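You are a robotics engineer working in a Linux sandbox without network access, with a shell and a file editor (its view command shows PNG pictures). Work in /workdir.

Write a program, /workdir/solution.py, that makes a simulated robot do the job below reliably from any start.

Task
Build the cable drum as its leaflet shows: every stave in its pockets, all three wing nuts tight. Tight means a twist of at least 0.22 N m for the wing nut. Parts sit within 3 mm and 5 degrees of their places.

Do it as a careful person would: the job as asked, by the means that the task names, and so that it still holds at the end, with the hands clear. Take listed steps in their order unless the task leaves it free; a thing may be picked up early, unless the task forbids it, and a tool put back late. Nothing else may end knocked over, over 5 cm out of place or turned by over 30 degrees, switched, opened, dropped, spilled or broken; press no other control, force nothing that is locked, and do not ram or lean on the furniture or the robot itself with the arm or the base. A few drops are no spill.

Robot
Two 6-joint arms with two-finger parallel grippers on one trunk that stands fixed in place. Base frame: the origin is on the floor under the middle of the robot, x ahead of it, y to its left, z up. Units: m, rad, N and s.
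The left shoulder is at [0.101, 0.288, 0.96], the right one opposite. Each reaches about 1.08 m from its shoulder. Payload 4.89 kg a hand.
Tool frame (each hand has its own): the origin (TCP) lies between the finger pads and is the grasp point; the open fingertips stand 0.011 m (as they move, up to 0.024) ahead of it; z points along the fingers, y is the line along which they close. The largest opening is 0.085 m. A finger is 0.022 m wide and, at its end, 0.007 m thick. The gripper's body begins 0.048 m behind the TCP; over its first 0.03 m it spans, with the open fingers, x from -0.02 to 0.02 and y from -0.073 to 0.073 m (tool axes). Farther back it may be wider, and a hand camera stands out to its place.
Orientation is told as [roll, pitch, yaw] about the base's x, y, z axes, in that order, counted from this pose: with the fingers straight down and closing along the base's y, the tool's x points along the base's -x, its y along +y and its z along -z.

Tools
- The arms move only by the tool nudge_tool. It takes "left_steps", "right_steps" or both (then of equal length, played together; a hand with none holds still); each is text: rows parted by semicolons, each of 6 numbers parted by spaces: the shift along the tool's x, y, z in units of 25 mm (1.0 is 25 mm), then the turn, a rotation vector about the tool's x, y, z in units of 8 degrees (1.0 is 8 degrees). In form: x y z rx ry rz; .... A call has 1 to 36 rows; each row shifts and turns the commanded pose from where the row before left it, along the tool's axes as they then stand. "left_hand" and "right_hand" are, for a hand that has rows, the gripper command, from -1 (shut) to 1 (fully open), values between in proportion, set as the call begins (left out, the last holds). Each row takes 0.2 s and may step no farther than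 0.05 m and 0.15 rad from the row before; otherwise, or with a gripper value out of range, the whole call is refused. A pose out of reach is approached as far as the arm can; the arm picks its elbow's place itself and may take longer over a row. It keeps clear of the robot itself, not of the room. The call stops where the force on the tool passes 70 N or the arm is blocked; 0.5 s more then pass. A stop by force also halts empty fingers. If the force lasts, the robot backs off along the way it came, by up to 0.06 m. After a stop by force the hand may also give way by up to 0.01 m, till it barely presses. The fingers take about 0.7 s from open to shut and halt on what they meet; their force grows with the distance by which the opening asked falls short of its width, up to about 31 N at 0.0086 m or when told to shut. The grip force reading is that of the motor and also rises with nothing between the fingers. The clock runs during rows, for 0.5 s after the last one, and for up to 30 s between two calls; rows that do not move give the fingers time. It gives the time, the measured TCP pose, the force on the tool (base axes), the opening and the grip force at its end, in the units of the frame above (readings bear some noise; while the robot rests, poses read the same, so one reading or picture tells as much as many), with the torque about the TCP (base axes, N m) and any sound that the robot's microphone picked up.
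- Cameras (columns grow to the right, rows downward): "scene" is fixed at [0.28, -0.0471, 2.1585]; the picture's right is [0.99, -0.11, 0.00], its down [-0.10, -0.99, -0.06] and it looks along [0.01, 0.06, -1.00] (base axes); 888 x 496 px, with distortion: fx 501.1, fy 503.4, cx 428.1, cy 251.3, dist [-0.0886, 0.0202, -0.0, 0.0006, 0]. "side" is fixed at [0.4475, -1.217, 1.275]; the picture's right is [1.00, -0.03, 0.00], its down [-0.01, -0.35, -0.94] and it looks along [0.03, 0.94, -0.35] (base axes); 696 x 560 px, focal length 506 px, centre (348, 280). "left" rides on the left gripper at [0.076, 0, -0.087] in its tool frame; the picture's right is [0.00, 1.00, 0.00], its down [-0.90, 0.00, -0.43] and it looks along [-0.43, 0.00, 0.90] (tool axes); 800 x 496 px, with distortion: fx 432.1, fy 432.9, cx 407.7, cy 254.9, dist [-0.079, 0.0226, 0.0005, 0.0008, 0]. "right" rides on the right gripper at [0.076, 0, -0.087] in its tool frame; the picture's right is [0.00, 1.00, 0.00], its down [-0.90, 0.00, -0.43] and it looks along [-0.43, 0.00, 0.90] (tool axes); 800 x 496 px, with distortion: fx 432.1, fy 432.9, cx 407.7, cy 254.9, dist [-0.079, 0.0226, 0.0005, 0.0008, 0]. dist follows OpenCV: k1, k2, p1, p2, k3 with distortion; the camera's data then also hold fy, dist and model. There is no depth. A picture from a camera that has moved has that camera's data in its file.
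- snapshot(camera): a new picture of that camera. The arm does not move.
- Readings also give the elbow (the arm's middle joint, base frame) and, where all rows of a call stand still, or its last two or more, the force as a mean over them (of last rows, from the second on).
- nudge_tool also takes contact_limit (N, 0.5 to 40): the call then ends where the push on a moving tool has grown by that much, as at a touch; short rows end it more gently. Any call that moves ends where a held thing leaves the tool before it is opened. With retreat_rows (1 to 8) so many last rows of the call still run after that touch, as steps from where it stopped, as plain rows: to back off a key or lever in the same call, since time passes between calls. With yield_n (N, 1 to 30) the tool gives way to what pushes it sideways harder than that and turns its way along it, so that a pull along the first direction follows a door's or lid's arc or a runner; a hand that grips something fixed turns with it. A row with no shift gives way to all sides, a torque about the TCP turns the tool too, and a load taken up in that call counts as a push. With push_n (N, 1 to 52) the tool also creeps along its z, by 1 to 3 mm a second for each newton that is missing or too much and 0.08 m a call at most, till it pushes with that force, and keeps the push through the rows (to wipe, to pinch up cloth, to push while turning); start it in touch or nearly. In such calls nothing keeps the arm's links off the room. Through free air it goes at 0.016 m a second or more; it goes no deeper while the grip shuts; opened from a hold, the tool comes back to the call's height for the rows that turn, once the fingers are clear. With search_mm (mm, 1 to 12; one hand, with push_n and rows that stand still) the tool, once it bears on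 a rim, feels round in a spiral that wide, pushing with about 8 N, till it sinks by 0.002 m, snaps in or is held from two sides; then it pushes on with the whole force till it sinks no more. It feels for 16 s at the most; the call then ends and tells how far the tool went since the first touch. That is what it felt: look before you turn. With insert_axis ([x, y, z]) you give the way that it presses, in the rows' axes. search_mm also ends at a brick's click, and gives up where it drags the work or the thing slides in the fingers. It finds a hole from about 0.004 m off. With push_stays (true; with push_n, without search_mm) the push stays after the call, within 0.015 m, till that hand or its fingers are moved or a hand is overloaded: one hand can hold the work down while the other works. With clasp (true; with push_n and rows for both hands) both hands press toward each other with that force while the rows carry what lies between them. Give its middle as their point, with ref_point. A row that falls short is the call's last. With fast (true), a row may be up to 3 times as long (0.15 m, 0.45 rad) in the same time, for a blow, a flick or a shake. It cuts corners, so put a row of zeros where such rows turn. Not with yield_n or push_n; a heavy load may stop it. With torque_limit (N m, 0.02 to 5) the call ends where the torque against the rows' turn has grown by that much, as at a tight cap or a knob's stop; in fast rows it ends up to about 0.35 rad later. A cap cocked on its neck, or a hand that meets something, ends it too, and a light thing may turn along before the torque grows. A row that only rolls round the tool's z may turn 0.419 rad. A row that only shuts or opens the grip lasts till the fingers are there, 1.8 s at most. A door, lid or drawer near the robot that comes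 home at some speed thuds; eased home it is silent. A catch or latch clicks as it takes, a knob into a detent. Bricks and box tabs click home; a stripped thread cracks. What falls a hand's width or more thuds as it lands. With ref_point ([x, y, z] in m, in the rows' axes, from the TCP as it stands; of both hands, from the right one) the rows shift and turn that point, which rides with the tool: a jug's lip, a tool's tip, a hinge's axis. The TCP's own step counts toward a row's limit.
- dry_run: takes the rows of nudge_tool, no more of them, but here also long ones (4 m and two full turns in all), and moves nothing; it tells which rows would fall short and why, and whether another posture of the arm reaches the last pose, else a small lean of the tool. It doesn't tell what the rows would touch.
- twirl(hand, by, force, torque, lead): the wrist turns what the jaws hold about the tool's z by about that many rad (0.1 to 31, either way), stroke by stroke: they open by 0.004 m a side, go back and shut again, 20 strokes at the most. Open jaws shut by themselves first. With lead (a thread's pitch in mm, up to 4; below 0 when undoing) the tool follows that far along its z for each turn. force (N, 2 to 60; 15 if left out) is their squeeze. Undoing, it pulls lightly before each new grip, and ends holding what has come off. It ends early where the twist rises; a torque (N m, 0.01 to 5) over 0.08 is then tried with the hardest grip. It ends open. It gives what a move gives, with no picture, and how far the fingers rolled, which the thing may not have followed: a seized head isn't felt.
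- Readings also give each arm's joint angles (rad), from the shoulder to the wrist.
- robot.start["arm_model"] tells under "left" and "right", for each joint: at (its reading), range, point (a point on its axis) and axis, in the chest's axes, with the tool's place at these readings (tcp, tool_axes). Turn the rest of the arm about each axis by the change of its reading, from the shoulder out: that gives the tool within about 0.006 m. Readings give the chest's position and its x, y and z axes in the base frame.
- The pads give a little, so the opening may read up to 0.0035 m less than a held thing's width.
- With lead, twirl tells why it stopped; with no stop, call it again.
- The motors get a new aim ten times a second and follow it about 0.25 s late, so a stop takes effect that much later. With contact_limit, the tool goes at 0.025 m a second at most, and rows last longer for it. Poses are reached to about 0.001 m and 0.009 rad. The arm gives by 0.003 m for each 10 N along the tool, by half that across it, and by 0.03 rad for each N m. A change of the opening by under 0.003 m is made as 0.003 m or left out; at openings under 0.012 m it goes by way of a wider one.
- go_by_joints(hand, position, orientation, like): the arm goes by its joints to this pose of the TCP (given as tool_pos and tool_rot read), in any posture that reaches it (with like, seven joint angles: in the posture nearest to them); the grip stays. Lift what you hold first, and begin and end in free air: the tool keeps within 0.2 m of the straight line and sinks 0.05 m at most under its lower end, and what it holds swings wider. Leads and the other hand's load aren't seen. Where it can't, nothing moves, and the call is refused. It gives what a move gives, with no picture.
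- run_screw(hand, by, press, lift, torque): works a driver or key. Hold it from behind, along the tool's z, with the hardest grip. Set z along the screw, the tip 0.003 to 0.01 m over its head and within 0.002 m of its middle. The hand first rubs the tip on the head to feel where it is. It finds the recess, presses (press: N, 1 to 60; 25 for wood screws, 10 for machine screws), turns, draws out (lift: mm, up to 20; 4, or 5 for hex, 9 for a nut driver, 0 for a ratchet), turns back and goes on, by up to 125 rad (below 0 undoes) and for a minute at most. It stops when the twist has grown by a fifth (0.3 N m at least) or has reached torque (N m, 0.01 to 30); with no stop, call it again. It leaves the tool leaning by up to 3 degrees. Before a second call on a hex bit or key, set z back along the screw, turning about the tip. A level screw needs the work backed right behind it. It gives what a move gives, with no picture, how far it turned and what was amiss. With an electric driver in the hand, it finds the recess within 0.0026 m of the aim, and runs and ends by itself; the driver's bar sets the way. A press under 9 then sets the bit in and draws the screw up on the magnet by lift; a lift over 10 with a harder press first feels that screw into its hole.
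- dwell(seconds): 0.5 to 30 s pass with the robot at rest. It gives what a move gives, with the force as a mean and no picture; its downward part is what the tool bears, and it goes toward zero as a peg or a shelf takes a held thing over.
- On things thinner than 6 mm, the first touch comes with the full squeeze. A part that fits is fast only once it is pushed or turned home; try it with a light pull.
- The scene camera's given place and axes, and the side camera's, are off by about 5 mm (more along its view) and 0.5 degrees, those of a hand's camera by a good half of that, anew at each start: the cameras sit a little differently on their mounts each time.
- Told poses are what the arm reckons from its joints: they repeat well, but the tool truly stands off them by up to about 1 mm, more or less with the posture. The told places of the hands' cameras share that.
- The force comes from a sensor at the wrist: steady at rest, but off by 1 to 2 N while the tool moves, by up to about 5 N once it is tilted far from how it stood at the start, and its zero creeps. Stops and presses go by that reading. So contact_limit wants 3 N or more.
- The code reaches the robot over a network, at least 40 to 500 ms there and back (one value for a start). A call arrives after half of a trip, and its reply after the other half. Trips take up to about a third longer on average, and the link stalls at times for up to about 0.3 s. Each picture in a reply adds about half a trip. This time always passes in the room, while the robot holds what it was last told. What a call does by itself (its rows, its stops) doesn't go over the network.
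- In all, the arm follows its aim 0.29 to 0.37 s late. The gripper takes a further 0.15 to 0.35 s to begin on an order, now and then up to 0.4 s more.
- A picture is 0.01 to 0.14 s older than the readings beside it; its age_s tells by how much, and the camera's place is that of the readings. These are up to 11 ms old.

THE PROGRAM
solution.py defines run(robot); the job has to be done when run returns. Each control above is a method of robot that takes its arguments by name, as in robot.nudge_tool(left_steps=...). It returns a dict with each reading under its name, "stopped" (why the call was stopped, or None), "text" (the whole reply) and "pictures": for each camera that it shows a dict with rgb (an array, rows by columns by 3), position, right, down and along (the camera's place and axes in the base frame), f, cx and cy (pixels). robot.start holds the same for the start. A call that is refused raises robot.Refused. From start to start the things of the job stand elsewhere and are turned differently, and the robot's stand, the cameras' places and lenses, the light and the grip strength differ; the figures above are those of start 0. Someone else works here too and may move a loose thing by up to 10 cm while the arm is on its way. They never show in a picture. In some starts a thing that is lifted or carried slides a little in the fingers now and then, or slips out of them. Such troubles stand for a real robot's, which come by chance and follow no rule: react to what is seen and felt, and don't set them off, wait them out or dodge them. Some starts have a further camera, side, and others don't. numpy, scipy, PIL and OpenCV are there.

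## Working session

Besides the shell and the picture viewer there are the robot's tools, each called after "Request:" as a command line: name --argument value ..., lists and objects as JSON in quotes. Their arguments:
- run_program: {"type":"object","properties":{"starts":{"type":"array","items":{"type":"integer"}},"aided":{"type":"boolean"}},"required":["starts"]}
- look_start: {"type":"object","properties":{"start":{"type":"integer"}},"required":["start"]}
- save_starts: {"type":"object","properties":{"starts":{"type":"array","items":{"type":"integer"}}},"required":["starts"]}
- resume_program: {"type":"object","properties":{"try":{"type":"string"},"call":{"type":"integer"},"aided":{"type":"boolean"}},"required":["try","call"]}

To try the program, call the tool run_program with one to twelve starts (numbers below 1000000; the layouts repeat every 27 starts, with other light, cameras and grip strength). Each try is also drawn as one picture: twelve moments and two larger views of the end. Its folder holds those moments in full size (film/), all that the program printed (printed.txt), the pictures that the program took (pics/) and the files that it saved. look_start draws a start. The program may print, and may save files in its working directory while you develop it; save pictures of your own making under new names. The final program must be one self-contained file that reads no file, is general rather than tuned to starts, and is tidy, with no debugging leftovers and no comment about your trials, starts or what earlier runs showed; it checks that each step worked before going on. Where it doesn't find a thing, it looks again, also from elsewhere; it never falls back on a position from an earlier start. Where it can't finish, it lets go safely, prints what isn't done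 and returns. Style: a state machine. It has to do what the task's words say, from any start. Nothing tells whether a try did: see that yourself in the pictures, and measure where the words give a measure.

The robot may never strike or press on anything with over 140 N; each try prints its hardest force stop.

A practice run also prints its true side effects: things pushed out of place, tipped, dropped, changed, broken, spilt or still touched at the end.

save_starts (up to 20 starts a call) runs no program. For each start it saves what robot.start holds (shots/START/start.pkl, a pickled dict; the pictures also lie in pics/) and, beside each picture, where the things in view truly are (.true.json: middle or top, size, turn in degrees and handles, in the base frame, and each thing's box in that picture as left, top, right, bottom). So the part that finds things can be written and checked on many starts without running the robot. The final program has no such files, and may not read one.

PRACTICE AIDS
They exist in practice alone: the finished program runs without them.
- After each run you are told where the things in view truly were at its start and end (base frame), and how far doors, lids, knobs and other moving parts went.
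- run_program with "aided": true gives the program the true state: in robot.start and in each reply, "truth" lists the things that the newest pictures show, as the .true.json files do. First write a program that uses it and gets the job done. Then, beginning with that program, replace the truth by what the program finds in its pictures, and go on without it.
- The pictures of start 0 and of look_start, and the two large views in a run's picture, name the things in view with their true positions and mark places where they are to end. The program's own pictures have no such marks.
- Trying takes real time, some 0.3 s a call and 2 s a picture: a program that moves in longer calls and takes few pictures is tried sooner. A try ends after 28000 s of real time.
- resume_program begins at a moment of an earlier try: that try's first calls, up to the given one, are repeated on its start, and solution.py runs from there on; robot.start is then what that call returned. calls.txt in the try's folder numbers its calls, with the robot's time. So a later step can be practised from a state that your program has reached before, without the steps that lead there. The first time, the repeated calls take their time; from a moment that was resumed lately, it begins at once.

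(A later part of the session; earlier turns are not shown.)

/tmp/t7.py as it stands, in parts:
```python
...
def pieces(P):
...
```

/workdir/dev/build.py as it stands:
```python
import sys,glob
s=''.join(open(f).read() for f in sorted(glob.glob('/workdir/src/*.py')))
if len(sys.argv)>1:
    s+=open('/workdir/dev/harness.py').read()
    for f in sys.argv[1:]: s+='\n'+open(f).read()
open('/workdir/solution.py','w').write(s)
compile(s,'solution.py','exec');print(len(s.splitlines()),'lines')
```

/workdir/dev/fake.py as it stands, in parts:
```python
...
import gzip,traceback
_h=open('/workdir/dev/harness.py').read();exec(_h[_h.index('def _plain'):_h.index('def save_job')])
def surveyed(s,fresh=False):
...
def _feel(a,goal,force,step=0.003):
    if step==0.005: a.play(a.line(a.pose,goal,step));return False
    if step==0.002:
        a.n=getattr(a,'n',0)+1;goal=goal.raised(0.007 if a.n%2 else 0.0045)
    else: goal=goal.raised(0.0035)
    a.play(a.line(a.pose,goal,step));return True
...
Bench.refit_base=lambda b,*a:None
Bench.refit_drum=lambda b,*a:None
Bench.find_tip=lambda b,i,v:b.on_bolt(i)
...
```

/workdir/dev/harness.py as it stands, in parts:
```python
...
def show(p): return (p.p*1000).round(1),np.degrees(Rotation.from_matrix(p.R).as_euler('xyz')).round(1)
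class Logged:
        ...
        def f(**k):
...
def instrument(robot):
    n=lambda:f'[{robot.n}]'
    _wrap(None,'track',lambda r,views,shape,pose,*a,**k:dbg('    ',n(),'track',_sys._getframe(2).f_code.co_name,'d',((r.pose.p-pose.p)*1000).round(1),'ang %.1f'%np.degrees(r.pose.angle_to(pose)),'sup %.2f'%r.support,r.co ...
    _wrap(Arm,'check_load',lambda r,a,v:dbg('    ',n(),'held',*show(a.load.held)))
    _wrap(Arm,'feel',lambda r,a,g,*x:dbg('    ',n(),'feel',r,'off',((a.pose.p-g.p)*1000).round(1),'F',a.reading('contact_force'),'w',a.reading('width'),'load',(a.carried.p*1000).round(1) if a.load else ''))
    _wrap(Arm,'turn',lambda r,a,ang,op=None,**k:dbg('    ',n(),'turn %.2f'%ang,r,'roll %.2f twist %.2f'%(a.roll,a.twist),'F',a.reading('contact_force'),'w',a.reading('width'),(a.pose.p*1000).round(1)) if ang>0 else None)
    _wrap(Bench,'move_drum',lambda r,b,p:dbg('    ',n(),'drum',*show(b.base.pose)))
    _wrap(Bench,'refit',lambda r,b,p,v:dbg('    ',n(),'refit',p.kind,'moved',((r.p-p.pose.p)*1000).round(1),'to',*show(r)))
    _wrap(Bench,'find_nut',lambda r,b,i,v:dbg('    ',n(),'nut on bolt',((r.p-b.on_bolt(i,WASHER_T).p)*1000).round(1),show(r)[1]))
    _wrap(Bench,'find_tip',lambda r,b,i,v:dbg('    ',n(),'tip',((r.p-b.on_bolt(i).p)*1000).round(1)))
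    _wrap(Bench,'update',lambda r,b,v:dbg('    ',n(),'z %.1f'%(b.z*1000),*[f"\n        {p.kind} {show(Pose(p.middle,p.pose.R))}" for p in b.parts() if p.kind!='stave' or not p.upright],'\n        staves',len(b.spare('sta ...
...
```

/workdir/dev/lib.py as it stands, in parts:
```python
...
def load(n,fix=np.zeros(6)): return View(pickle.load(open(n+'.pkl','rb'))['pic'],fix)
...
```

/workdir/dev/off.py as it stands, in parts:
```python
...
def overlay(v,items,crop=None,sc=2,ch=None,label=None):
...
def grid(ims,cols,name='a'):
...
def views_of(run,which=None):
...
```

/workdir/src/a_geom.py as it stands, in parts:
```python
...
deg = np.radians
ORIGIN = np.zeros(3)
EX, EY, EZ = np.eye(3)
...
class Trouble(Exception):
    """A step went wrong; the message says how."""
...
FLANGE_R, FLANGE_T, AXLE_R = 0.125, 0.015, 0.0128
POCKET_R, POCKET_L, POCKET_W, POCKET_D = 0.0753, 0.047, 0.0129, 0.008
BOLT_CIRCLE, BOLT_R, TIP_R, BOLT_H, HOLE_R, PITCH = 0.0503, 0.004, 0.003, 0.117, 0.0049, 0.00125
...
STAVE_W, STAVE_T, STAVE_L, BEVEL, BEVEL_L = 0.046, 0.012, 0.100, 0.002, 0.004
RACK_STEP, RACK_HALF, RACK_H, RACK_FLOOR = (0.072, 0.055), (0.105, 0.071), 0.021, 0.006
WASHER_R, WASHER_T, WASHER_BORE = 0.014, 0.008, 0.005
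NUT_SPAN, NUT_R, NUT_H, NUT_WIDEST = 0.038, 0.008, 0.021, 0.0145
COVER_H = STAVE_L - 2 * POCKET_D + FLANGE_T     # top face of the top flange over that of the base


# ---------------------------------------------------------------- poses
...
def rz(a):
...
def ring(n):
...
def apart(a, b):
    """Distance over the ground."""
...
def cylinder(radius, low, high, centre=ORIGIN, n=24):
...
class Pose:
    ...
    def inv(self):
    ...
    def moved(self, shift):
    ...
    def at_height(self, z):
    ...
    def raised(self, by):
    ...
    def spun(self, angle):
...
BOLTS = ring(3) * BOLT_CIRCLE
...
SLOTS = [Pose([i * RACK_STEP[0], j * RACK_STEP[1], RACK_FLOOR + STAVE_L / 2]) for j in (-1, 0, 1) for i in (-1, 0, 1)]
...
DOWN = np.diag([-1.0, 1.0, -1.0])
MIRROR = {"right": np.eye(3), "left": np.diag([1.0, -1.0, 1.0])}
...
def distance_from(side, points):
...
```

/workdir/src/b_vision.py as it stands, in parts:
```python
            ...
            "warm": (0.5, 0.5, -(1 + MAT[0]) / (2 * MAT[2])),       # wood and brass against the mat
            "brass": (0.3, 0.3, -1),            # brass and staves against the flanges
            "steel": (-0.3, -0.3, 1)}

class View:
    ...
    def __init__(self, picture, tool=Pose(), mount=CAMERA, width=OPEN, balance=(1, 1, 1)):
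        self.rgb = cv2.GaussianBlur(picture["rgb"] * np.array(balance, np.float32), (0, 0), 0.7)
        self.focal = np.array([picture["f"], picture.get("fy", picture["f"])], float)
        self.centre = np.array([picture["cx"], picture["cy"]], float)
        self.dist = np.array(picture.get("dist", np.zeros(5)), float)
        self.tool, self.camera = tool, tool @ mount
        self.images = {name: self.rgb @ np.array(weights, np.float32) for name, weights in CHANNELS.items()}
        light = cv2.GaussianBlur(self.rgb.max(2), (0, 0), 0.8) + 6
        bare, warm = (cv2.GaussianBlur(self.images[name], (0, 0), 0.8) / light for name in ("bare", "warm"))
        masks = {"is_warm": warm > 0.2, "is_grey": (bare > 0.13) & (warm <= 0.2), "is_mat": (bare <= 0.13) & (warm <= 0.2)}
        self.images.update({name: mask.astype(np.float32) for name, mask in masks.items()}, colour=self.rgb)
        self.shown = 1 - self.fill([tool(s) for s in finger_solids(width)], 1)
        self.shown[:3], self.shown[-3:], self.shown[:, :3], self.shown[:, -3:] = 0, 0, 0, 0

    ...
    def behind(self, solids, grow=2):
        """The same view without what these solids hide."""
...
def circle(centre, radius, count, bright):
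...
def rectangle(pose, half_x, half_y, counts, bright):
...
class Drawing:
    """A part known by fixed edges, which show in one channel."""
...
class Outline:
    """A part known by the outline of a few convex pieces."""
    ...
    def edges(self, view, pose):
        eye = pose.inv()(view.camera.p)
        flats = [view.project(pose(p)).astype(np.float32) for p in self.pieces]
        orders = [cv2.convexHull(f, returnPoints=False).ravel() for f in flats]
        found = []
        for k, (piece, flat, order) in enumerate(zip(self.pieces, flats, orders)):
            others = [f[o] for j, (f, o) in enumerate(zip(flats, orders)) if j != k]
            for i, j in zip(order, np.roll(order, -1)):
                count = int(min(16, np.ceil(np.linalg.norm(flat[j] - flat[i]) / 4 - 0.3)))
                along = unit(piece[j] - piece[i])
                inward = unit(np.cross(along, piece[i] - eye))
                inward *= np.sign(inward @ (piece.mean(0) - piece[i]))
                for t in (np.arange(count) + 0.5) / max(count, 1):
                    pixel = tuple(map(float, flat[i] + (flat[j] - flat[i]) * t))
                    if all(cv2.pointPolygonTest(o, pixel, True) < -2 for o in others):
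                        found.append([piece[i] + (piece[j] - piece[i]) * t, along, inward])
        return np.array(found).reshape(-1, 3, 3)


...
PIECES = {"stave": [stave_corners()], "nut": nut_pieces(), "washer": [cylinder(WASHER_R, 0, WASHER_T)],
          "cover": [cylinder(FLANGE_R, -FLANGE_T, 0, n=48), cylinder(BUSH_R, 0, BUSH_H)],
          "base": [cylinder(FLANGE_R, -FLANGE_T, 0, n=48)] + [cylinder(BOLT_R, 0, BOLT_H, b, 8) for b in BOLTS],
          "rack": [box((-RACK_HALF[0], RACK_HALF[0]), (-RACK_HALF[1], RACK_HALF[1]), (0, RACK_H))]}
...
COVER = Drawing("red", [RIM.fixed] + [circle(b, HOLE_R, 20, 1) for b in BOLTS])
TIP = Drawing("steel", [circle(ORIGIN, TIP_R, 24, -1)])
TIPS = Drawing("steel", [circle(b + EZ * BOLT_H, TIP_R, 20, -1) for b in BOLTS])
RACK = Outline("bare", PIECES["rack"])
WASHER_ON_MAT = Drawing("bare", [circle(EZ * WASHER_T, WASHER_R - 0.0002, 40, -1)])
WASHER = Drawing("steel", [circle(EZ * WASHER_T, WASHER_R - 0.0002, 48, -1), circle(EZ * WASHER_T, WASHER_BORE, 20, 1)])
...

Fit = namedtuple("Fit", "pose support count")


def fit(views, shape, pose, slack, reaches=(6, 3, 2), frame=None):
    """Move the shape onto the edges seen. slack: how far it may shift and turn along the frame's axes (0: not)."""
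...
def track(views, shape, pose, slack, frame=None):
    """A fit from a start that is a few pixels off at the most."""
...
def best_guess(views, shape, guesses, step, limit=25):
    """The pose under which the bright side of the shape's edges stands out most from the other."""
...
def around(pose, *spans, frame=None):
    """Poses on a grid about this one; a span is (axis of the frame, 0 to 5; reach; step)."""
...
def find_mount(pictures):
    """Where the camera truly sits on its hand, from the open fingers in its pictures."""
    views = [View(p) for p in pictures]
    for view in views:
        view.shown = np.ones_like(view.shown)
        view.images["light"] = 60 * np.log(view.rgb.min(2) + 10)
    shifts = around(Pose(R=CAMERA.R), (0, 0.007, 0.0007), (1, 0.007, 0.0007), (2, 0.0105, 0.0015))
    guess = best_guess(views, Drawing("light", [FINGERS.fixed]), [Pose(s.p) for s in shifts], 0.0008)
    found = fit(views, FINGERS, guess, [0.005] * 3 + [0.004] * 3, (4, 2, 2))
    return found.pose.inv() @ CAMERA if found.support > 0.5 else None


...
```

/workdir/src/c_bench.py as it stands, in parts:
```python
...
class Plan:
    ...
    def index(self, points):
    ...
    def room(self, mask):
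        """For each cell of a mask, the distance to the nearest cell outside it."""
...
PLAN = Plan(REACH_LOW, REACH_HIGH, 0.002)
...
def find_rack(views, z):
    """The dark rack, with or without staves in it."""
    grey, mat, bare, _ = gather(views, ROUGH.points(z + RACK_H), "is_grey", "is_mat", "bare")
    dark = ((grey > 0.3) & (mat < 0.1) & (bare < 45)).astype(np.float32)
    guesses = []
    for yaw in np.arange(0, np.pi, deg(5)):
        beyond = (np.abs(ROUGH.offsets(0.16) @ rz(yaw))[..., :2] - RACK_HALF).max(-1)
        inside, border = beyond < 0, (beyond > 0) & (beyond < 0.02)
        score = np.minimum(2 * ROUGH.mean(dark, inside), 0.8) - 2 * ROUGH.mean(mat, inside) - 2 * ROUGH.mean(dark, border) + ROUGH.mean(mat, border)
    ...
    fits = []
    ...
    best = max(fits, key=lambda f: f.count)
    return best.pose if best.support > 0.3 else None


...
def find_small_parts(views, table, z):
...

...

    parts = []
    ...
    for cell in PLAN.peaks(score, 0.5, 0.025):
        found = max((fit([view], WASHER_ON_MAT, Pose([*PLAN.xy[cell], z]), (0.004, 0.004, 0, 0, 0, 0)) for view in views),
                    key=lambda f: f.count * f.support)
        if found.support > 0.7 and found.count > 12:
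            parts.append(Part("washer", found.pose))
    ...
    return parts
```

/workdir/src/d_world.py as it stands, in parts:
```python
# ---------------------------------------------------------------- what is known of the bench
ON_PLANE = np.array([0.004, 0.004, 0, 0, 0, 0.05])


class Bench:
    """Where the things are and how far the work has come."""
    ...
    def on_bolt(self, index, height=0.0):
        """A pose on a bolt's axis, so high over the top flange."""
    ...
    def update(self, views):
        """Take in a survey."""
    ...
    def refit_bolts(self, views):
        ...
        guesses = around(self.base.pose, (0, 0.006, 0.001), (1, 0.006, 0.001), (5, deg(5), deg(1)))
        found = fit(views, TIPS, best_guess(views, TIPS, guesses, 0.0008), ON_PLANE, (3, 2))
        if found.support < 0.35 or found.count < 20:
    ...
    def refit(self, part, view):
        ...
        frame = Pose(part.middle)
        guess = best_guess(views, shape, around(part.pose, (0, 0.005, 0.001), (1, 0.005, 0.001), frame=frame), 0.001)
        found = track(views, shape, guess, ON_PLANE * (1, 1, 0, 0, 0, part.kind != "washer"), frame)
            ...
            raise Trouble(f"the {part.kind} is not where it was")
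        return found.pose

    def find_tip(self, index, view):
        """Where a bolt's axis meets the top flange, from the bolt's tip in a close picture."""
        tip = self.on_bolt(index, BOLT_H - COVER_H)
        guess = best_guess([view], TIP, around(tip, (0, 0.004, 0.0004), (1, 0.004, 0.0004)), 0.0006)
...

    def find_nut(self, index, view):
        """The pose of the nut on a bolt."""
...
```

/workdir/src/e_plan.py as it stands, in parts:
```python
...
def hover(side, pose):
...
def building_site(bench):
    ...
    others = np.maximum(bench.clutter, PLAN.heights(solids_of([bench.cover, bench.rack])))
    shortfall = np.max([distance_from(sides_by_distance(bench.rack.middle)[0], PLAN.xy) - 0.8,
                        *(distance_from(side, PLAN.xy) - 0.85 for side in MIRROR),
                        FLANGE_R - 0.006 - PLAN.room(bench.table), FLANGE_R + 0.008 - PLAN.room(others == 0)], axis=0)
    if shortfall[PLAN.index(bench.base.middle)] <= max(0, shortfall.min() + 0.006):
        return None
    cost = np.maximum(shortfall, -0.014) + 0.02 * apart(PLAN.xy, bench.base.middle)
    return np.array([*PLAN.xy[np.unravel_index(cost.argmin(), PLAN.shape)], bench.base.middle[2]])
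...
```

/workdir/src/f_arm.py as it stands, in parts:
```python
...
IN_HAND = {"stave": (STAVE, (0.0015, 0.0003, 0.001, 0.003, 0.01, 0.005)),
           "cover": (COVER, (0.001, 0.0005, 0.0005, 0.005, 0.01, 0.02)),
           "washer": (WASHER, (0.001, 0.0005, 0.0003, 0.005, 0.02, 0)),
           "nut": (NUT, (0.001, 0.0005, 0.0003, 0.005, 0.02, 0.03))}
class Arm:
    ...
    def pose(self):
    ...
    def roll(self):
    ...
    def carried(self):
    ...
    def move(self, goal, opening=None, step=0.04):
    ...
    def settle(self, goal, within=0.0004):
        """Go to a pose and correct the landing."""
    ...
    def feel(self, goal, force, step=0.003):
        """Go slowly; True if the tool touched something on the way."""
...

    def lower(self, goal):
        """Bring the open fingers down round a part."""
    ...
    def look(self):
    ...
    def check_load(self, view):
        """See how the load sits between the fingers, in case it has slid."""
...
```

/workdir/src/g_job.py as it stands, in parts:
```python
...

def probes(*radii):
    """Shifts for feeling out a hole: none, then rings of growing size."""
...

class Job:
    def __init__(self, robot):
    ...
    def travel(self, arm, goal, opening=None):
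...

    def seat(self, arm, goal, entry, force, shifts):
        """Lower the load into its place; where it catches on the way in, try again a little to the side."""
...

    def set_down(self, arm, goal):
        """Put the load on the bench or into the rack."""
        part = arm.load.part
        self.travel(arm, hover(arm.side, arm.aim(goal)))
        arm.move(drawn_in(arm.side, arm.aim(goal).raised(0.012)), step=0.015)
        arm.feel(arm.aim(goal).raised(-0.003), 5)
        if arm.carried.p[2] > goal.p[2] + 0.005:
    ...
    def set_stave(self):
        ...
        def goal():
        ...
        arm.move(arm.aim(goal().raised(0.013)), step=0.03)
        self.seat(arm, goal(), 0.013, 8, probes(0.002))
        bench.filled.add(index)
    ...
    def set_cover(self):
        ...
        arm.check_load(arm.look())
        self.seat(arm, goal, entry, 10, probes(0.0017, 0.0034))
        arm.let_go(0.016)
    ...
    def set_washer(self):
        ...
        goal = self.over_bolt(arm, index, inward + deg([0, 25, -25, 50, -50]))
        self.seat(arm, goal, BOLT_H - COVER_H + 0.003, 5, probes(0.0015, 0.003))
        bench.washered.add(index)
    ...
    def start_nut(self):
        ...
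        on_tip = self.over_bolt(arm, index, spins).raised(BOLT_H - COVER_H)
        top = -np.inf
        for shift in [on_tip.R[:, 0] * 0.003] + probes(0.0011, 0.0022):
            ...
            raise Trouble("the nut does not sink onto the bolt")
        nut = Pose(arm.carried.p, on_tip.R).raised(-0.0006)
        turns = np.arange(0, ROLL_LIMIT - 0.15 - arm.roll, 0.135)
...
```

View /workdir/v/a.png

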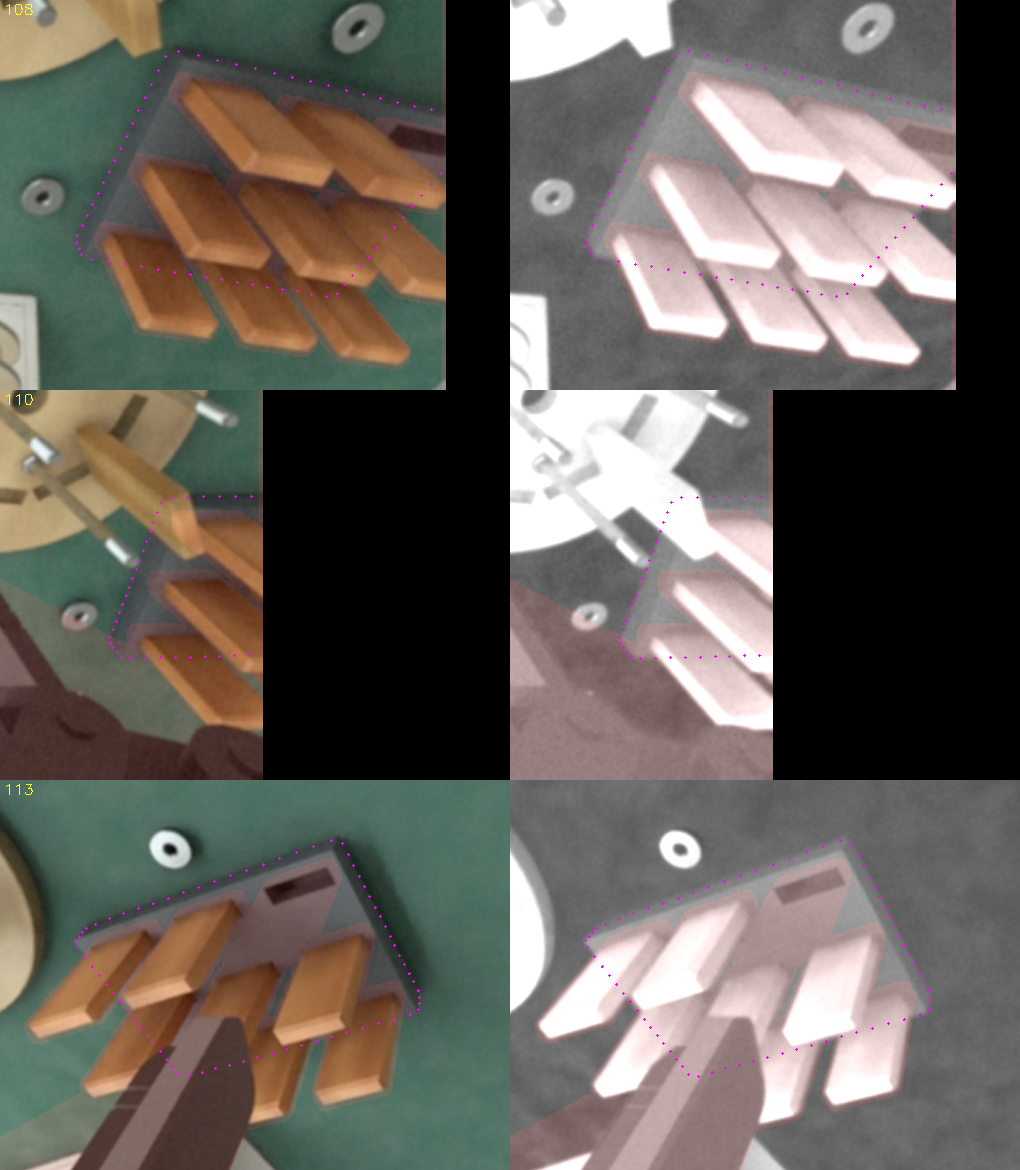

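```bash
cd /workdir && python3 - <<'E'
def sub(f,a,b):
    s=open(f).read();assert s.count(a)==1,(f,a,s.count(a));open(f,'w').write(s.replace(a,b))
sub('src/b_vision.py','''TIP = Drawing("steel", [circle(ORIGIN, TIP_R, 24, -1)])
TIPS = Drawing("steel", [circle(b + EZ * BOLT_H, TIP_R, 20, -1) for b in BOLTS])
RACK = Outline("bare", PIECES["rack"])
''','''TIP = Drawing("colour", [circle(EZ * BOLT_OUT, TIP_R, 24, -1)])
BOLT_END = Outline("steel", [np.r_[cylinder(BOLT_R, 0, BOLT_OUT - 0.003), ring(24) * TIP_R + EZ * BOLT_OUT]])
BOLT_ENDS = Outline("steel", [BOLT_END.pieces[0] + b + EZ * COVER_H for b in BOLTS])
RACK = Outline("bare", PIECES["rack"])
RACKED = Drawing("red", [rectangle(s.raised(STAVE_L / 2), (STAVE_W - BEVEL) / 2, (STAVE_T - BEVEL) / 2, (6, 2), -1) for s in SLOTS]
                 + [rectangle(s.at_height(RACK_H), POCKET_L / 2, POCKET_W / 2, (6, 2), 1) for s in SLOTS])
''')
sub('src/a_geom.py','''over that of the base
''','''over that of the base
BOLT_OUT = BOLT_H - COVER_H                     # how far the bolts stand out of the top flange
''')
sub('src/c_bench.py','''    return best.pose if best.support > 0.3 else None
''','''    if best.support < 0.25:
        return None
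    guess = best_guess(views, RACKED, around(best.pose, (0, 0.012, 0.002), (1, 0.012, 0.002), (5, deg(3), deg(1))), 0.002, 40)
    return fit(views, RACKED, guess, ON_PLANE, (3, 2)).pose
''')
sub('src/d_world.py','''ON_PLANE = np.array([0.004, 0.004, 0, 0, 0, 0.05])


''','')
sub('src/b_vision.py','''Fit = namedtuple("Fit", "pose support count")
''','''Fit = namedtuple("Fit", "pose support count")
ON_PLANE = np.array([0.004, 0.004, 0, 0, 0, 0.05])
''')
sub('src/d_world.py','''fit(views, TIPS, best_guess(views, TIPS, guesses, 0.0008), ON_PLANE, (3, 2))''','''fit(views, BOLT_ENDS, best_guess(views, BOLT_ENDS, guesses, 0.001), ON_PLANE, (3, 2))''')
s=open('src/d_world.py').read()
a=s.index('    def find_tip(');b=s.index('    def find_nut(')
s=s[:a]+'''    def find_bolt(self, index, view):
        """Where a bolt's axis meets the top flange, from a close picture of its end or of its washer."""
        shape = WASHER if index in self.washered else BOLT_END
        guess = best_guess([view], shape, around(self.on_bolt(index), (0, 0.004, 0.0005), (1, 0.004, 0.0005)), 0.0007)
        found = track([view], shape, guess, (0.002, 0.002, 0, 0, 0, 0))
        if found.support < 0.35:
            raise Trouble("the bolt is not where it was")
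        tip = fit([view], TIP, found.pose, (0.0005, 0.0005, 0, 0, 0, 0), (2.5, 2))
        return tip.pose if shape is WASHER and tip.support > 0.55 else found.pose

'''+s[b:]
open('src/d_world.py','w').write(s)
s=open('src/g_job.py').read()
a=s.index('    def seat(');b=s.index('    def set_down(')
s=s[:a]+'''    def feel_round(self, arm, goal, entry, force, spacing):
        """Lower the load toward its place again and again, keeping near where it sank most; yields how high it stops."""
        shifts, best, lowest = [ORIGIN, *ring(6) * spacing, *ring(12) * 2 * spacing], ORIGIN, np.inf
        for _ in range(14):
            shift = shifts.pop(np.argmin(apart(shifts, best) + 0.1 * apart(shifts, ORIGIN)))
            height = arm.touch_down(goal.moved(shift), entry, force)
            yield height
            if height < lowest - 0.0006:
                best, lowest = shift, height

    def seat(self, arm, goal, entry, force, spacing):
        if not any(height < 0.0035 for height in self.feel_round(arm, goal, entry, force, spacing)):
            raise Trouble(f"the {arm.load.part.kind} does not go into its place")

'''+s[b:]
a=s.index('def probes(');b=s.index('class Job')
s=s[:a]+s[b:]
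s=s.replace("0.013, 8, probes(0.002))","0.013, 8, 0.0015)").replace("entry, 10, probes(0.0017, 0.0034))","entry, 10, 0.0016)").replace("5, probes(0.0015, 0.003))","5, 0.0015)")
s=s.replace("BOLT_H - COVER_H","BOLT_OUT").replace("find_tip","find_bolt")
a=s.index('        top = -np.inf');b=s.index('        nut = Pose(arm.carried.p, on_tip.R)')
s=s[:a]+'''        astray = arm.touch_down(on_tip.moved(on_tip.R[:, 0] * 0.0035), 0.003, 4)
        if abs(astray) > 0.0025 or not any(height < astray - 0.0016 for height in self.feel_round(arm, on_tip, 0.003, 4, 0.0011)):
            raise Trouble("the nut does not sink onto the bolt")
'''+s[b:]
open('src/g_job.py','w').write(s)
sub('src/f_arm.py','''    def lower(self, goal):''','''    def touch_down(self, goal, entry, force):
        """Lower the load from so high over this pose till it bears; gives how far above the pose that is."""
        aim = self.aim(goal)
        if self.pose.p[2] < aim.p[2] + entry - 0.002:
            self.move(self.pose.at_height(aim.p[2] + entry), step=0.01)
        self.settle(aim.raised(entry), 0.0005)
        self.feel(aim.raised(-0.006), force, 0.002 if entry < 0.005 else 0.003)
        return self.carried.p[2] - goal.p[2]

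    def lower(self, goal):''')
sub('src/e_plan.py','''PLAN.xy) - 0.8,
                        *(distance_from(side, PLAN.xy) - 0.85 for side in MIRROR),
                        FLANGE_R - 0.006 - PLAN.room(bench.table), FLANGE_R + 0.008 - PLAN.room(others == 0)], axis=0)
    if shortfall[PLAN.index(bench.base.middle)] <= max(0, shortfall.min() + 0.006):
        return None
    cost = np.maximum(shortfall, -0.014) + 0.02 * apart(PLAN.xy, bench.base.middle)''','''PLAN.xy) - 0.822,
                        *(distance_from(side, PLAN.xy) - 0.86 for side in MIRROR),
                        FLANGE_R - 0.006 - PLAN.room(bench.table), FLANGE_R + 0.006 - PLAN.room(others == 0)], axis=0)
    if shortfall[PLAN.index(bench.base.middle)] <= max(0, shortfall.min() + 0.006):
        return None
    cost = np.maximum(shortfall, -0.012) + 0.02 * apart(PLAN.xy, bench.base.middle) - 0.05 * PLAN.room(bench.table)''')
s=open('dev/harness.py').read().replace('find_tip','find_bolt');open('dev/harness.py','w').write(s)
s=open('dev/fake.py').read().replace('find_tip','find_bolt').replace("Bench.refit_drum=","Bench.refit_bolts=Bench.refit_drum=").replace("goal=goal.raised(0.007 if a.n%2 else 0.0045)","goal=goal.raised(0.006 if a.n%2 else 0.0035)").replace("else: goal=goal.raised(0.0035)","else: goal=goal.raised(0.0055 if force!=5 or a.load and a.pose.p[2]>0.85 else 0.003)");open('dev/fake.py','w').write(s)
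E
cat > /tmp/a6.py <<'E'
exec(open('/workdir/dev/off.py').read())
cases=[(f'009_start{s}',None) for s in range(1,13)]+[('010_start1',range(29,48)),('010_start1',range(102,120)),('010_start2',range(167,184)),('010_start2',range(187,202)),('010_start6',range(282,302)),('010_start9',range(155,172)),('011_start2',range(264,283))]
for run,c in cases:
    vs=views_of(run,c);t0=time.time();r=find_rack(vs,0.7395);print(run,len(vs),*show(r),round(time.time()-t0,1))
E
python3 /tmp/a6.py; python3 dev/fake.py 1 2 3 4 5 6 7 8 9 10 11 12 2>&1 | grep -v "^==\|built"| cut -c1-900 | sed "s/([0-9]*, 'SET_STAVE', 'hit'): array([^)]*),\?//g"
```

```text
009_start1 7 [872.8  234.67 739.5 ] [ 0.    0.   89.92] 1.5
009_start2 7 [872.31 233.71 739.5 ] [ 0.    0.   90.04] 1.4
009_start3 7 [873.26 232.78 739.5 ] [ 0.    0.   89.84] 1.4
009_start4 7 [873.02 234.41 739.5 ] [ 0.   0.  90.1] 1.5
009_start5 7 [874.23 234.21 739.5 ] [ 0.    0.   90.25] 1.4
009_start6 7 [874.38 234.23 739.5 ] [ 0.    0.   90.09] 1.4
009_start7 7 [873.76 234.83 739.5 ] [ 0.    0.   90.12] 1.4
009_start8 7 [874.11 234.68 739.5 ] [ 0.    0.   90.09] 1.5
009_start9 7 [873.75 234.01 739.5 ] [ 0.    0.   90.08] 1.5
009_start10 7 [872.81 235.25 739.5 ] [ 0.    0.   90.02] 1.5
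009_start11 7 [872.63 334.49 739.5 ] [ 0.    0.   90.09] 1.6
009_start12 7 [873.92 333.63 739.5 ] [ 0.    0.   89.91] 1.6
010_start1 8 [872.02 234.81 739.5 ] [ 0.  0. 90.] 1.5
010_start1 8 [872.56 234.38 739.5 ] [ 0.    0.   89.71] 1.5
010_start2 8 [874.58 234.62 739.5 ] [ 0.    0.   90.01] 1.5
010_start2 7 [874.23 234.72 739.5 ] [ 0.    0.   89.91] 1.4
010_start6 8 [875.12 234.8  739.5 ] [ 0.    0.   90.01] 1.5
010_start9 8 [875.66 234.54 739.5 ] [ 0.    0.   89.95] 1.5
011_start2 7 [874.24 234.51 739.5 ] [ 0.    0.   89.83] 1.4
l:nut(717,106)t30>(648,178)t-60U r:nut(633,-32)t-50>(646,-272)t40U BASE>[750.  -4.] r:COVER l:WASHER l:WASHER l:washer(913,90)t-25>(744,260)t-25U l:WASHER r:NUT l:NUT r:nut(623,-199)t-0>(638,-251)t0L r:nut(648,-250)t-50>(648,-250)t40U r:NUT t 824 real 3 {     }
BASE>[750.  -4.] r:COVER l:WASHER l:WASHER l:washer(1061,315)t-25>(878,462)t-25U l:WASHER l:nut(617,301)t-50>(648,300)t40U l:NUT l:nut(701,372)t-50>(700,372)t40U l:NUT l:nut(835,397)t30>(834,400)t-60U l:NUT t 798 real 2 {     }
CHOOSE: no nut is in sight and in reach
l:nut(719,107)t-50>(674,284)t40U r:washer(645,-129)t-0>(648,-252)t-0U BASE>[748.  -6.] r:COVER l:WASHER r:WASHER l:washer(988,174)t-15>(878,398)t-15U l:WASHER l:NUT l:nut(753,252)t-15>(750,266)t-15L l:nut(744,258)t30>(744,258)t-60U l:NUT FAIL t 699 real 4 {     }
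r:washer(638,-80)t-0>(648,-250)t-0U BASE>[750.  -4.] r:COVER r:WASHER l:WASHER l:WASHER l:nut(634,316)t-50>(648,316)t40U l:NUT l:nut(739,285)t-50>(740,284)t40U l:NUT l:nut(807,427)t30>(808,428)t-60U l:NUT t 798 real 2 {     }
l:nut(791,107)t-20>(662,266)t-20L BASE>[750.  -4.] r:COVER l:WASHER l:WASHER l:washer(1050,148)t-35>(878,400)t-35U l:WASHER l:nut(660,276)t30>(660,276)t-60U l:NUT l:nut(672,203)t-0>(653,251)t-0L l:nut(662,246)t30>(662,246)t-60U l:NUT l:nut(709,331)t30>(708,332)t-60U l:NUT t 843 real 3 {     }
l:washer(679,21)t-0>(650,248)t-0U r:nut(694,-56)t-50>(654,-252)t40U l:nut(751,120)t-50>(678,318)t40U l:washer(689,124)t-0>(724,236)t-0U BASE>[750.  -4.] r:COVER l:WASHER l:WASHER l:WASHER r:NUT l:NUT l:nut(623,375)t-50>(648,376)t40U l:NUT t 828 real 3 {     }
l:nut(713,120)t-50>(644,314)t40U l:nut(731,178)t-50>(734,202)t40U BASE>[750.  -4.] r:COVER l:WASHER l:WASHER l:washer(1088,266)t-35>(878,400)t-35U l:WASHER l:NUT l:NUT l:nut(618,204)t-50>(650,244)t40U l:NUT t 793 real 2 {     }
l:washer(668,120)t-0>(648,242)t-0U r:nut(609,43)t30>(632,166)t-60U l:nut(736,144)t30>(718,214)t-60U BASE>[750.  -4.] r:COVER l:WASHER r:WASHER l:washer(1055,295)t-25>(878,400)t-25U l:WASHER l:NUT l:NUT l:nut(706,350)t-50>(706,350)t40U l:NUT t 836 real 3 {     }
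l:washer(661,112)t-0>(648,242)t-0U BASE>[750.  -4.] r:COVER l:WASHER l:WASHER l:washer(996,197)t-15>(878,400)t-15U l:WASHER l:nut(712,424)t-50>(712,424)t40U l:NUT l:nut(745,211)t-50>(738,260)t40U l:NUT l:nut(1020,331)t30>(830,394)t30L l:nut(838,400)t30>(838,400)t-60U l:NUT t 858 real 3 {     }
CHOOSE: no washer is in sight and in reach
BASE>[750.  -4.] r:COVER l:WASHER l:washer(968,42)t-25>(744,260)t-25U l:WASHER FAIL t 330 real 2 {     }
BASE>[772.  34.] r:COVER l:WASHER l:WASHER l:WASHER l:nut(646,328)t-50>(648,328)t40U l:NUT l:nut(678,423)t-50>(678,422)t40U l:NUT l:nut(761,521)t30>(762,520)t-60U l:NUT t 759 real 2 {     }
CHOOSE: no nut is in sight and in reach
l:nut(717,211)t-50>(648,230)t40U BASE>[772.  34.] r:COVER l:WASHER l:WASHER l:WASHER l:NUT l:nut(756,445)t30>(746,450)t-60U l:NUT FAIL t 618 real 2 {     }
```

```bash
cd /workdir && cat > /tmp/a7.py <<'E'
exec(open('/workdir/dev/off.py').read())
b=Pose([0.7215,-0.0044,0.7542],rz(deg(28.7)))
V=views_of('011_start2',(128,192,292));R=views_of('011_start2',(3,106));S=views_of('010_start2',range(167,184))
N=[v for v in views_of('007_start0')][3:5] if 0 else []
for mode in(0,1):
    for v in V+R+S:
        if mode: x=cv2.GaussianBlur(v.rgb,(0,0),0.5);v.images['steel']=100*x.min(2)/(x.max(2)+8)
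    o=[];ims=[]
    for v in V:
        k=np.argmin([apart(b(x),v.tool.p) for x in BOLTS]);p=b@Pose(BOLTS[k]+EZ*COVER_H);w=v.tool@Pose([0,0,0.0255],DOWN);vv=v.behind([w(PIECES['washer'][0])],1)
        g=best_guess([vv],BOLT_END,around(p,(0,0.004,0.0005),(1,0.004,0.0005)),0.0007);f=track([vv],BOLT_END,g,(0.002,0.002,0,0,0,0))
        pads=v.tool@Pose(EZ*0.015);h=track([v],WASHER,w,IN_HAND['washer'][1],pads)
        o.append(f'{((f.pose.p-p.p)[:2]*1000).round(1)} s{f.support:.2f} {f.count} held {((v.tool.inv()@h.pose).p*1000).round(1)} s{h.support:.2f}')
        ims.append(overlay(v,[(BOLT_END,f.pose),(WASHER,h.pose)],sc=2.5,ch='steel',crop=(308,220,508,380)))
    for vs in([R[0]],[R[1]],S):
        g=best_guess(vs,BOLT_ENDS,around(b.spun(0.02),(0,0.006,0.001),(1,0.006,0.001),(5,deg(5),deg(1))),0.001);f=fit(vs,BOLT_ENDS,g,ON_PLANE,(3,2))
        o.append(f'{(f.pose.p[:2]*1000).round(1)} {np.degrees(f.pose.yaw):.1f} s{f.support:.2f} {f.count}')
    print(mode,*o,sep='\n   ')
grid(ims,3)
E
python3 /tmp/a7.py
```

```text
0
   [-1.5 -1.1] s0.82 28 held [ 0.4 -0.2 25.6] s0.60
   [ 0.2 -0.9] s0.65 17 held [-0.   0.2 25.6] s0.56
   [ 0.2 -0.7] s0.62 18 held [ 0.7  0.2 25.6] s0.54
   [721.9  -4.9] 28.8 s0.86 88
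   [722.   -4.5] 28.9 s0.87 89
   [720.9  -4.2] 28.4 s0.61 116
1
   [-1.5 -1.1] s0.85 29 held [ 0.4  0.  25.6] s0.62
   [ 0.2 -0.9] s0.59 16 held [-0.1  0.2 25.6] s0.56
   [ 0.3 -0.7] s0.61 19 held [ 0.7  0.2 25.6] s0.56
   [721.7  -5. ] 28.7 s0.70 71
   [721.8  -4.6] 28.8 s0.73 74
   [720.9  -4.7] 28.6 s0.59 112/workdir/src/a_geom.py:57: RuntimeWarning: invalid value encountered in divide
  return v / np.linalg.norm(v, axis=-1, keepdims=True)
```

View /workdir/v/a.png

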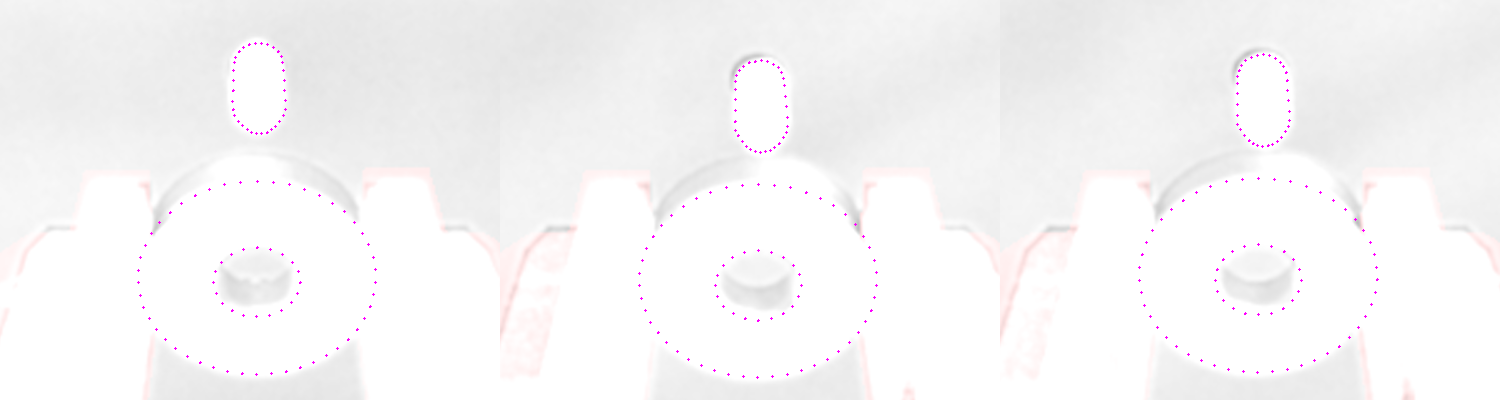

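```bash
cd /workdir && python3 - <<'E'
def sub(f,a,b):
    s=open(f).read();assert s.count(a)==1,(f,a,s.count(a));open(f,'w').write(s.replace(a,b))
sub('src/b_vision.py',''',            # brass and staves against the flanges
            "steel": (-0.3, -0.3, 1)}''','''}            # brass and staves against the flanges''')
sub('src/b_vision.py','''        self.images.update({name: mask.astype(np.float32) for name, mask in masks.items()}, colour=self.rgb)
''','''        self.images.update({name: mask.astype(np.float32) for name, mask in masks.items()}, colour=self.rgb,
                           steel=100 * self.rgb.min(2) / (light + 2))
''')
sub('src/b_vision.py','''TIP = Drawing("colour", [circle(EZ * BOLT_OUT, TIP_R, 24, -1)])
''','')
sub('src/b_vision.py','''            for i, j in zip(order, np.roll(order, -1)):
                count = int(min(16, np.ceil(np.linalg.norm(flat[j] - flat[i]) / 4 - 0.3)))
''','''            for i, j in zip(order, np.roll(order, -1)):
                count = int(min(16, np.ceil(np.linalg.norm(flat[j] - flat[i]) / 4 - 0.3)))
                if count < 1:
                    continue
''')
sub('src/b_vision.py','(np.arange(count) + 0.5) / max(count, 1)','(np.arange(count) + 0.5) / count')
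sub('src/d_world.py','''        tip = fit([view], TIP, found.pose, (0.0005, 0.0005, 0, 0, 0, 0), (2.5, 2))
        return tip.pose if shape is WASHER and tip.support > 0.55 else found.pose
''','''        return found.pose
''')
sub('src/d_world.py','(0, 0.005, 0.001), (1, 0.005, 0.001), frame=frame)','(0, 0.007, 0.001), (1, 0.007, 0.001), frame=frame)')
sub('src/g_job.py','''        self.travel(arm, hover(arm.side, arm.aim(goal)))
''','''        self.travel(arm, hover(arm.side, arm.aim(goal)))
        arm.check_load(arm.look())
''')
E
cat > /tmp/a7.py <<'E'
exec(open('/workdir/dev/off.py').read())
V=views_of('011_start2',(128,192,292));W=views_of('011_start2',(123,186,284,299))+views_of('010_start6',(21,58))
P=[(721.7,310.1),(711.3,193.2),(711,192.3),(1066.6,315.3),(679.3,21.4),(689.3,123.7)]
for ro in(0.0134,0.0138):
  for r in(0.0043,0.0046,0.005):
    sh=Drawing("steel", [circle(EZ * WASHER_T, ro, 48, -1), circle(EZ * WASHER_T, r, 20, 1)]);o=[]
    for v in V:
        w=v.tool@Pose([0,0,0.0255],DOWN);pads=v.tool@Pose(EZ*0.015);h=track([v],sh,w,IN_HAND['washer'][1],pads)
        o.append(f'{((v.tool.inv()@h.pose).p*1000).round(1)} s{h.support:.2f}')
    for v,p in zip(W,P):
        g=Pose([p[0]/1000,p[1]/1000,0.7394]);h=track([v],sh,best_guess([v],sh,around(g.moved(EX*0.002),(0,0.007,0.001),(1,0.007,0.001)),0.001),(0.004,0.004,0,0,0,0))
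        o.append(f'{((h.pose.p-g.p)[:2]*1000).round(1)} s{h.support:.2f}')
    print(ro,r,*o)
E
python3 /tmp/a7.py
```

```text
0.0134 0.0043 [ 0.5  0.1 25.5] s0.54 [-0.   0.2 25.5] s0.37 [ 0.8  0.1 25.5] s0.46 [-0.2  0.3] s0.78 [0.1 0.4] s0.68 [-0.   0.4] s0.72 [0.  0.1] s0.60 [-0.3  0.1] s0.46 [-0.3  0.1] s0.46
0.0134 0.0046 [ 0.5  0.1 25.5] s0.50 [ 0.   0.1 25.5] s0.42 [ 0.8  0.1 25.5] s0.48 [-0.3  0.2] s0.76 [0.1 0.5] s0.69 [-0.   0.5] s0.75 [ 0.  -0.2] s0.66 [-0.3 -0.1] s0.53 [-0.3 -0.1] s0.51
0.0134 0.005 [ 0.3 -0.  25.5] s0.29 [-0.3  0.2 25.5] s0.42 [ 0.7  0.2 25.5] s0.25 [-0.2  0.3] s0.62 [-0.1  0. ] s0.56 [0.  0.2] s0.75 [-0.1 -0.3] s0.49 [-0.4 -0.3] s0.46 [-0.5 -0.4] s0.49
0.0138 0.0043 [ 0.5  0.1 25.6] s0.74 [ 0.1  0.1 25.6] s0.68 [ 0.8  0.  25.6] s0.66 [-0.1  0.2] s0.88 [0.  0.2] s0.91 [-0.   0.3] s0.84 [0. 0.] s0.94 [0.1 0. ] s0.87 [ 0. -0.] s0.91
0.0138 0.0046 [ 0.6  0.  25.6] s0.76 [ 0.2  0.1 25.6] s0.66 [ 0.9  0.1 25.6] s0.68 [-0.2  0.1] s0.85 [0.  0.2] s0.88 [0.  0.3] s0.85 [ 0.1 -0. ] s0.94 [-0. -0.] s0.91 [-0.  -0.1] s0.93
0.0138 0.005 [ 0.5 -0.  25.6] s0.58 [ 0.   0.2 25.6] s0.56 [ 0.8  0.1 25.6] s0.54 [-0.1  0. ] s0.75 [0.  0.1] s0.78 [-0.   0.2] s0.76 [0. 0.] s0.71 [ 0.1 -0. ] s0.81 [ 0.1 -0. ] s0.81
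```

```bash
cd /workdir && sed -i 's/WASHER_BORE = 0.014, 0.008, 0.005/WASHER_BORE = 0.014, 0.008, 0.0045/' src/a_geom.py && sed -i '/^WASHER_ON_MAT/d' src/b_vision.py && sed -i 's/WASHER_ON_MAT/WASHER/' src/*.py && sed -i 's/found.support > 0.7 and found.count > 12/found.support > 0.6 and found.count > 15/' src/c_bench.py && python3 /tmp/t9.py 1 2 3 4 5 6 7 8 9 10 11 12 2>&1 | cut -c1-110; cat > dev/cfg.py <<'E'
RESUME={}
def STOP(job,state): return job.troubles>5
E
python3 dev/build.py dev/cfg.py
```

```text
== start 1 z 0.738 rack [873.46 233.85 738.  ] [ 0.    0.   90.02] [9, 3, 3] table [ 0.59  -0.646] [1.298 0.54
       ['w 1.8', 'w 1.3', 'w 2.1', 'n 3.1 y-0', 'n[ 0.633 -0.032]', 'n 2.1 y-0']
== start 2 z 0.7389 rack [872.48 233.56 738.9 ] [ 0.    0.   90.08] [9, 3, 3] table [ 0.59  -0.646] [1.286 0.5
       ['w 1.3', 'w 2.0', 'w 4.4', 'n[0.833 0.397]', 'n 0.7 y-1', 'n 0.5 y2']
== start 3 z 0.741 rack [872.59 232.6  741.  ] [ 0.   0.  89.9] [9, 3, 3] table [ 0.59  -0.644] [1.298 0.548] 
       ['w 1.1', 'w 1.7', 'w 1.2', 'n 2.2 y-0', 'n[0.753 0.252]', 'n 2.6 y1']
== start 4 z 0.7396 rack [873.01 234.41 739.62] [ 0.    0.   90.11] [9, 3, 3] table [ 0.59  -0.646] [1.298 0.5
       ['w 0.9', 'w 1.9', 'w 0.7', 'n[0.739 0.285]', 'n 1.4 y2', 'n 1.1 y0']
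== start 5 z 0.7397 rack [874.2  234.21 739.7 ] [ 0.    0.   90.23] [9, 3, 3] table [ 0.59  -0.648] [1.288 0.5
       ['w 0.6', 'w 1.3', 'w 1.5', 'n 1.6 y-1', 'n[0.709 0.331]', 'n 0.9 y1']
== start 6 z 0.7405 rack [873.3  234.29 740.45] [ 0.    0.   90.07] [9, 3, 3] table [ 0.59  -0.644] [1.298 0.5
       ['w 0.1', 'w 0.2', 'w 0.5', 'n 1.4 y0', 'n 0.9 y1', 'n[0.623 0.375]']
== start 7 z 0.738 rack [874.31 234.06 738.01] [ 0.    0.   90.14] [9, 3, 3] table [ 0.592 -0.648] [1.29  0.54
       ['w 0.9', 'w 0.3', 'w 1.0', 'n[0.713 0.12 ]', 'n 2.9 y-1', 'n 3.1 y-1']
== start 8 z 0.7391 rack [874.21 234.65 739.07] [ 0.    0.   90.14] [9, 3, 3] table [ 0.59  -0.648] [1.29 0.55
       ['w 1.4', 'w 0.9', 'w 1.9', 'n 1.5 y2', 'n 1.4 y-1', 'n[0.609 0.043]']
== start 9 z 0.7396 rack [873.73 234.04 739.58] [ 0.    0.   90.08] [9, 3, 3] table [ 0.59  -0.648] [1.288 0.5
       ['w 0.4', 'w 0.7', 'w 0.7', 'n[1.02  0.331]', 'n 0.8 y-1', 'n 1.1 y0']
== start 10 z 0.7375 rack [873.43 234.85 737.48] [ 0.    0.   90.07] [9, 3, 3] table [ 0.59  -0.648] [1.288 0.
       ['w 0.7', 'w 1.9', 'w 3.0', 'n[0.945 0.386]', 'n 3.0 y0', 'n 2.0 y-1']
== start 11 z 0.7387 rack [872.89 334.59 738.72] [ 0.    0.   90.08] [9, 3, 3] table [ 0.59  -0.546] [1.298 0.
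       ['w 1.9', 'w 2.9', 'w 1.4', 'n 1.6 y-1', 'n 1.4 y-1', 'n[0.646 0.328]']
== start 12 z 0.7394 rack [873.94 333.59 739.4 ] [ 0.    0.   89.92] [9, 3, 3] table [ 0.59  -0.548] [1.298 0.
       ['w 1.4', 'w 1.0', 'w 0.7', 'n 1.2 y-1', 'n[0.756 0.445]', 'n 0.8 y-0']
1648 lines
```

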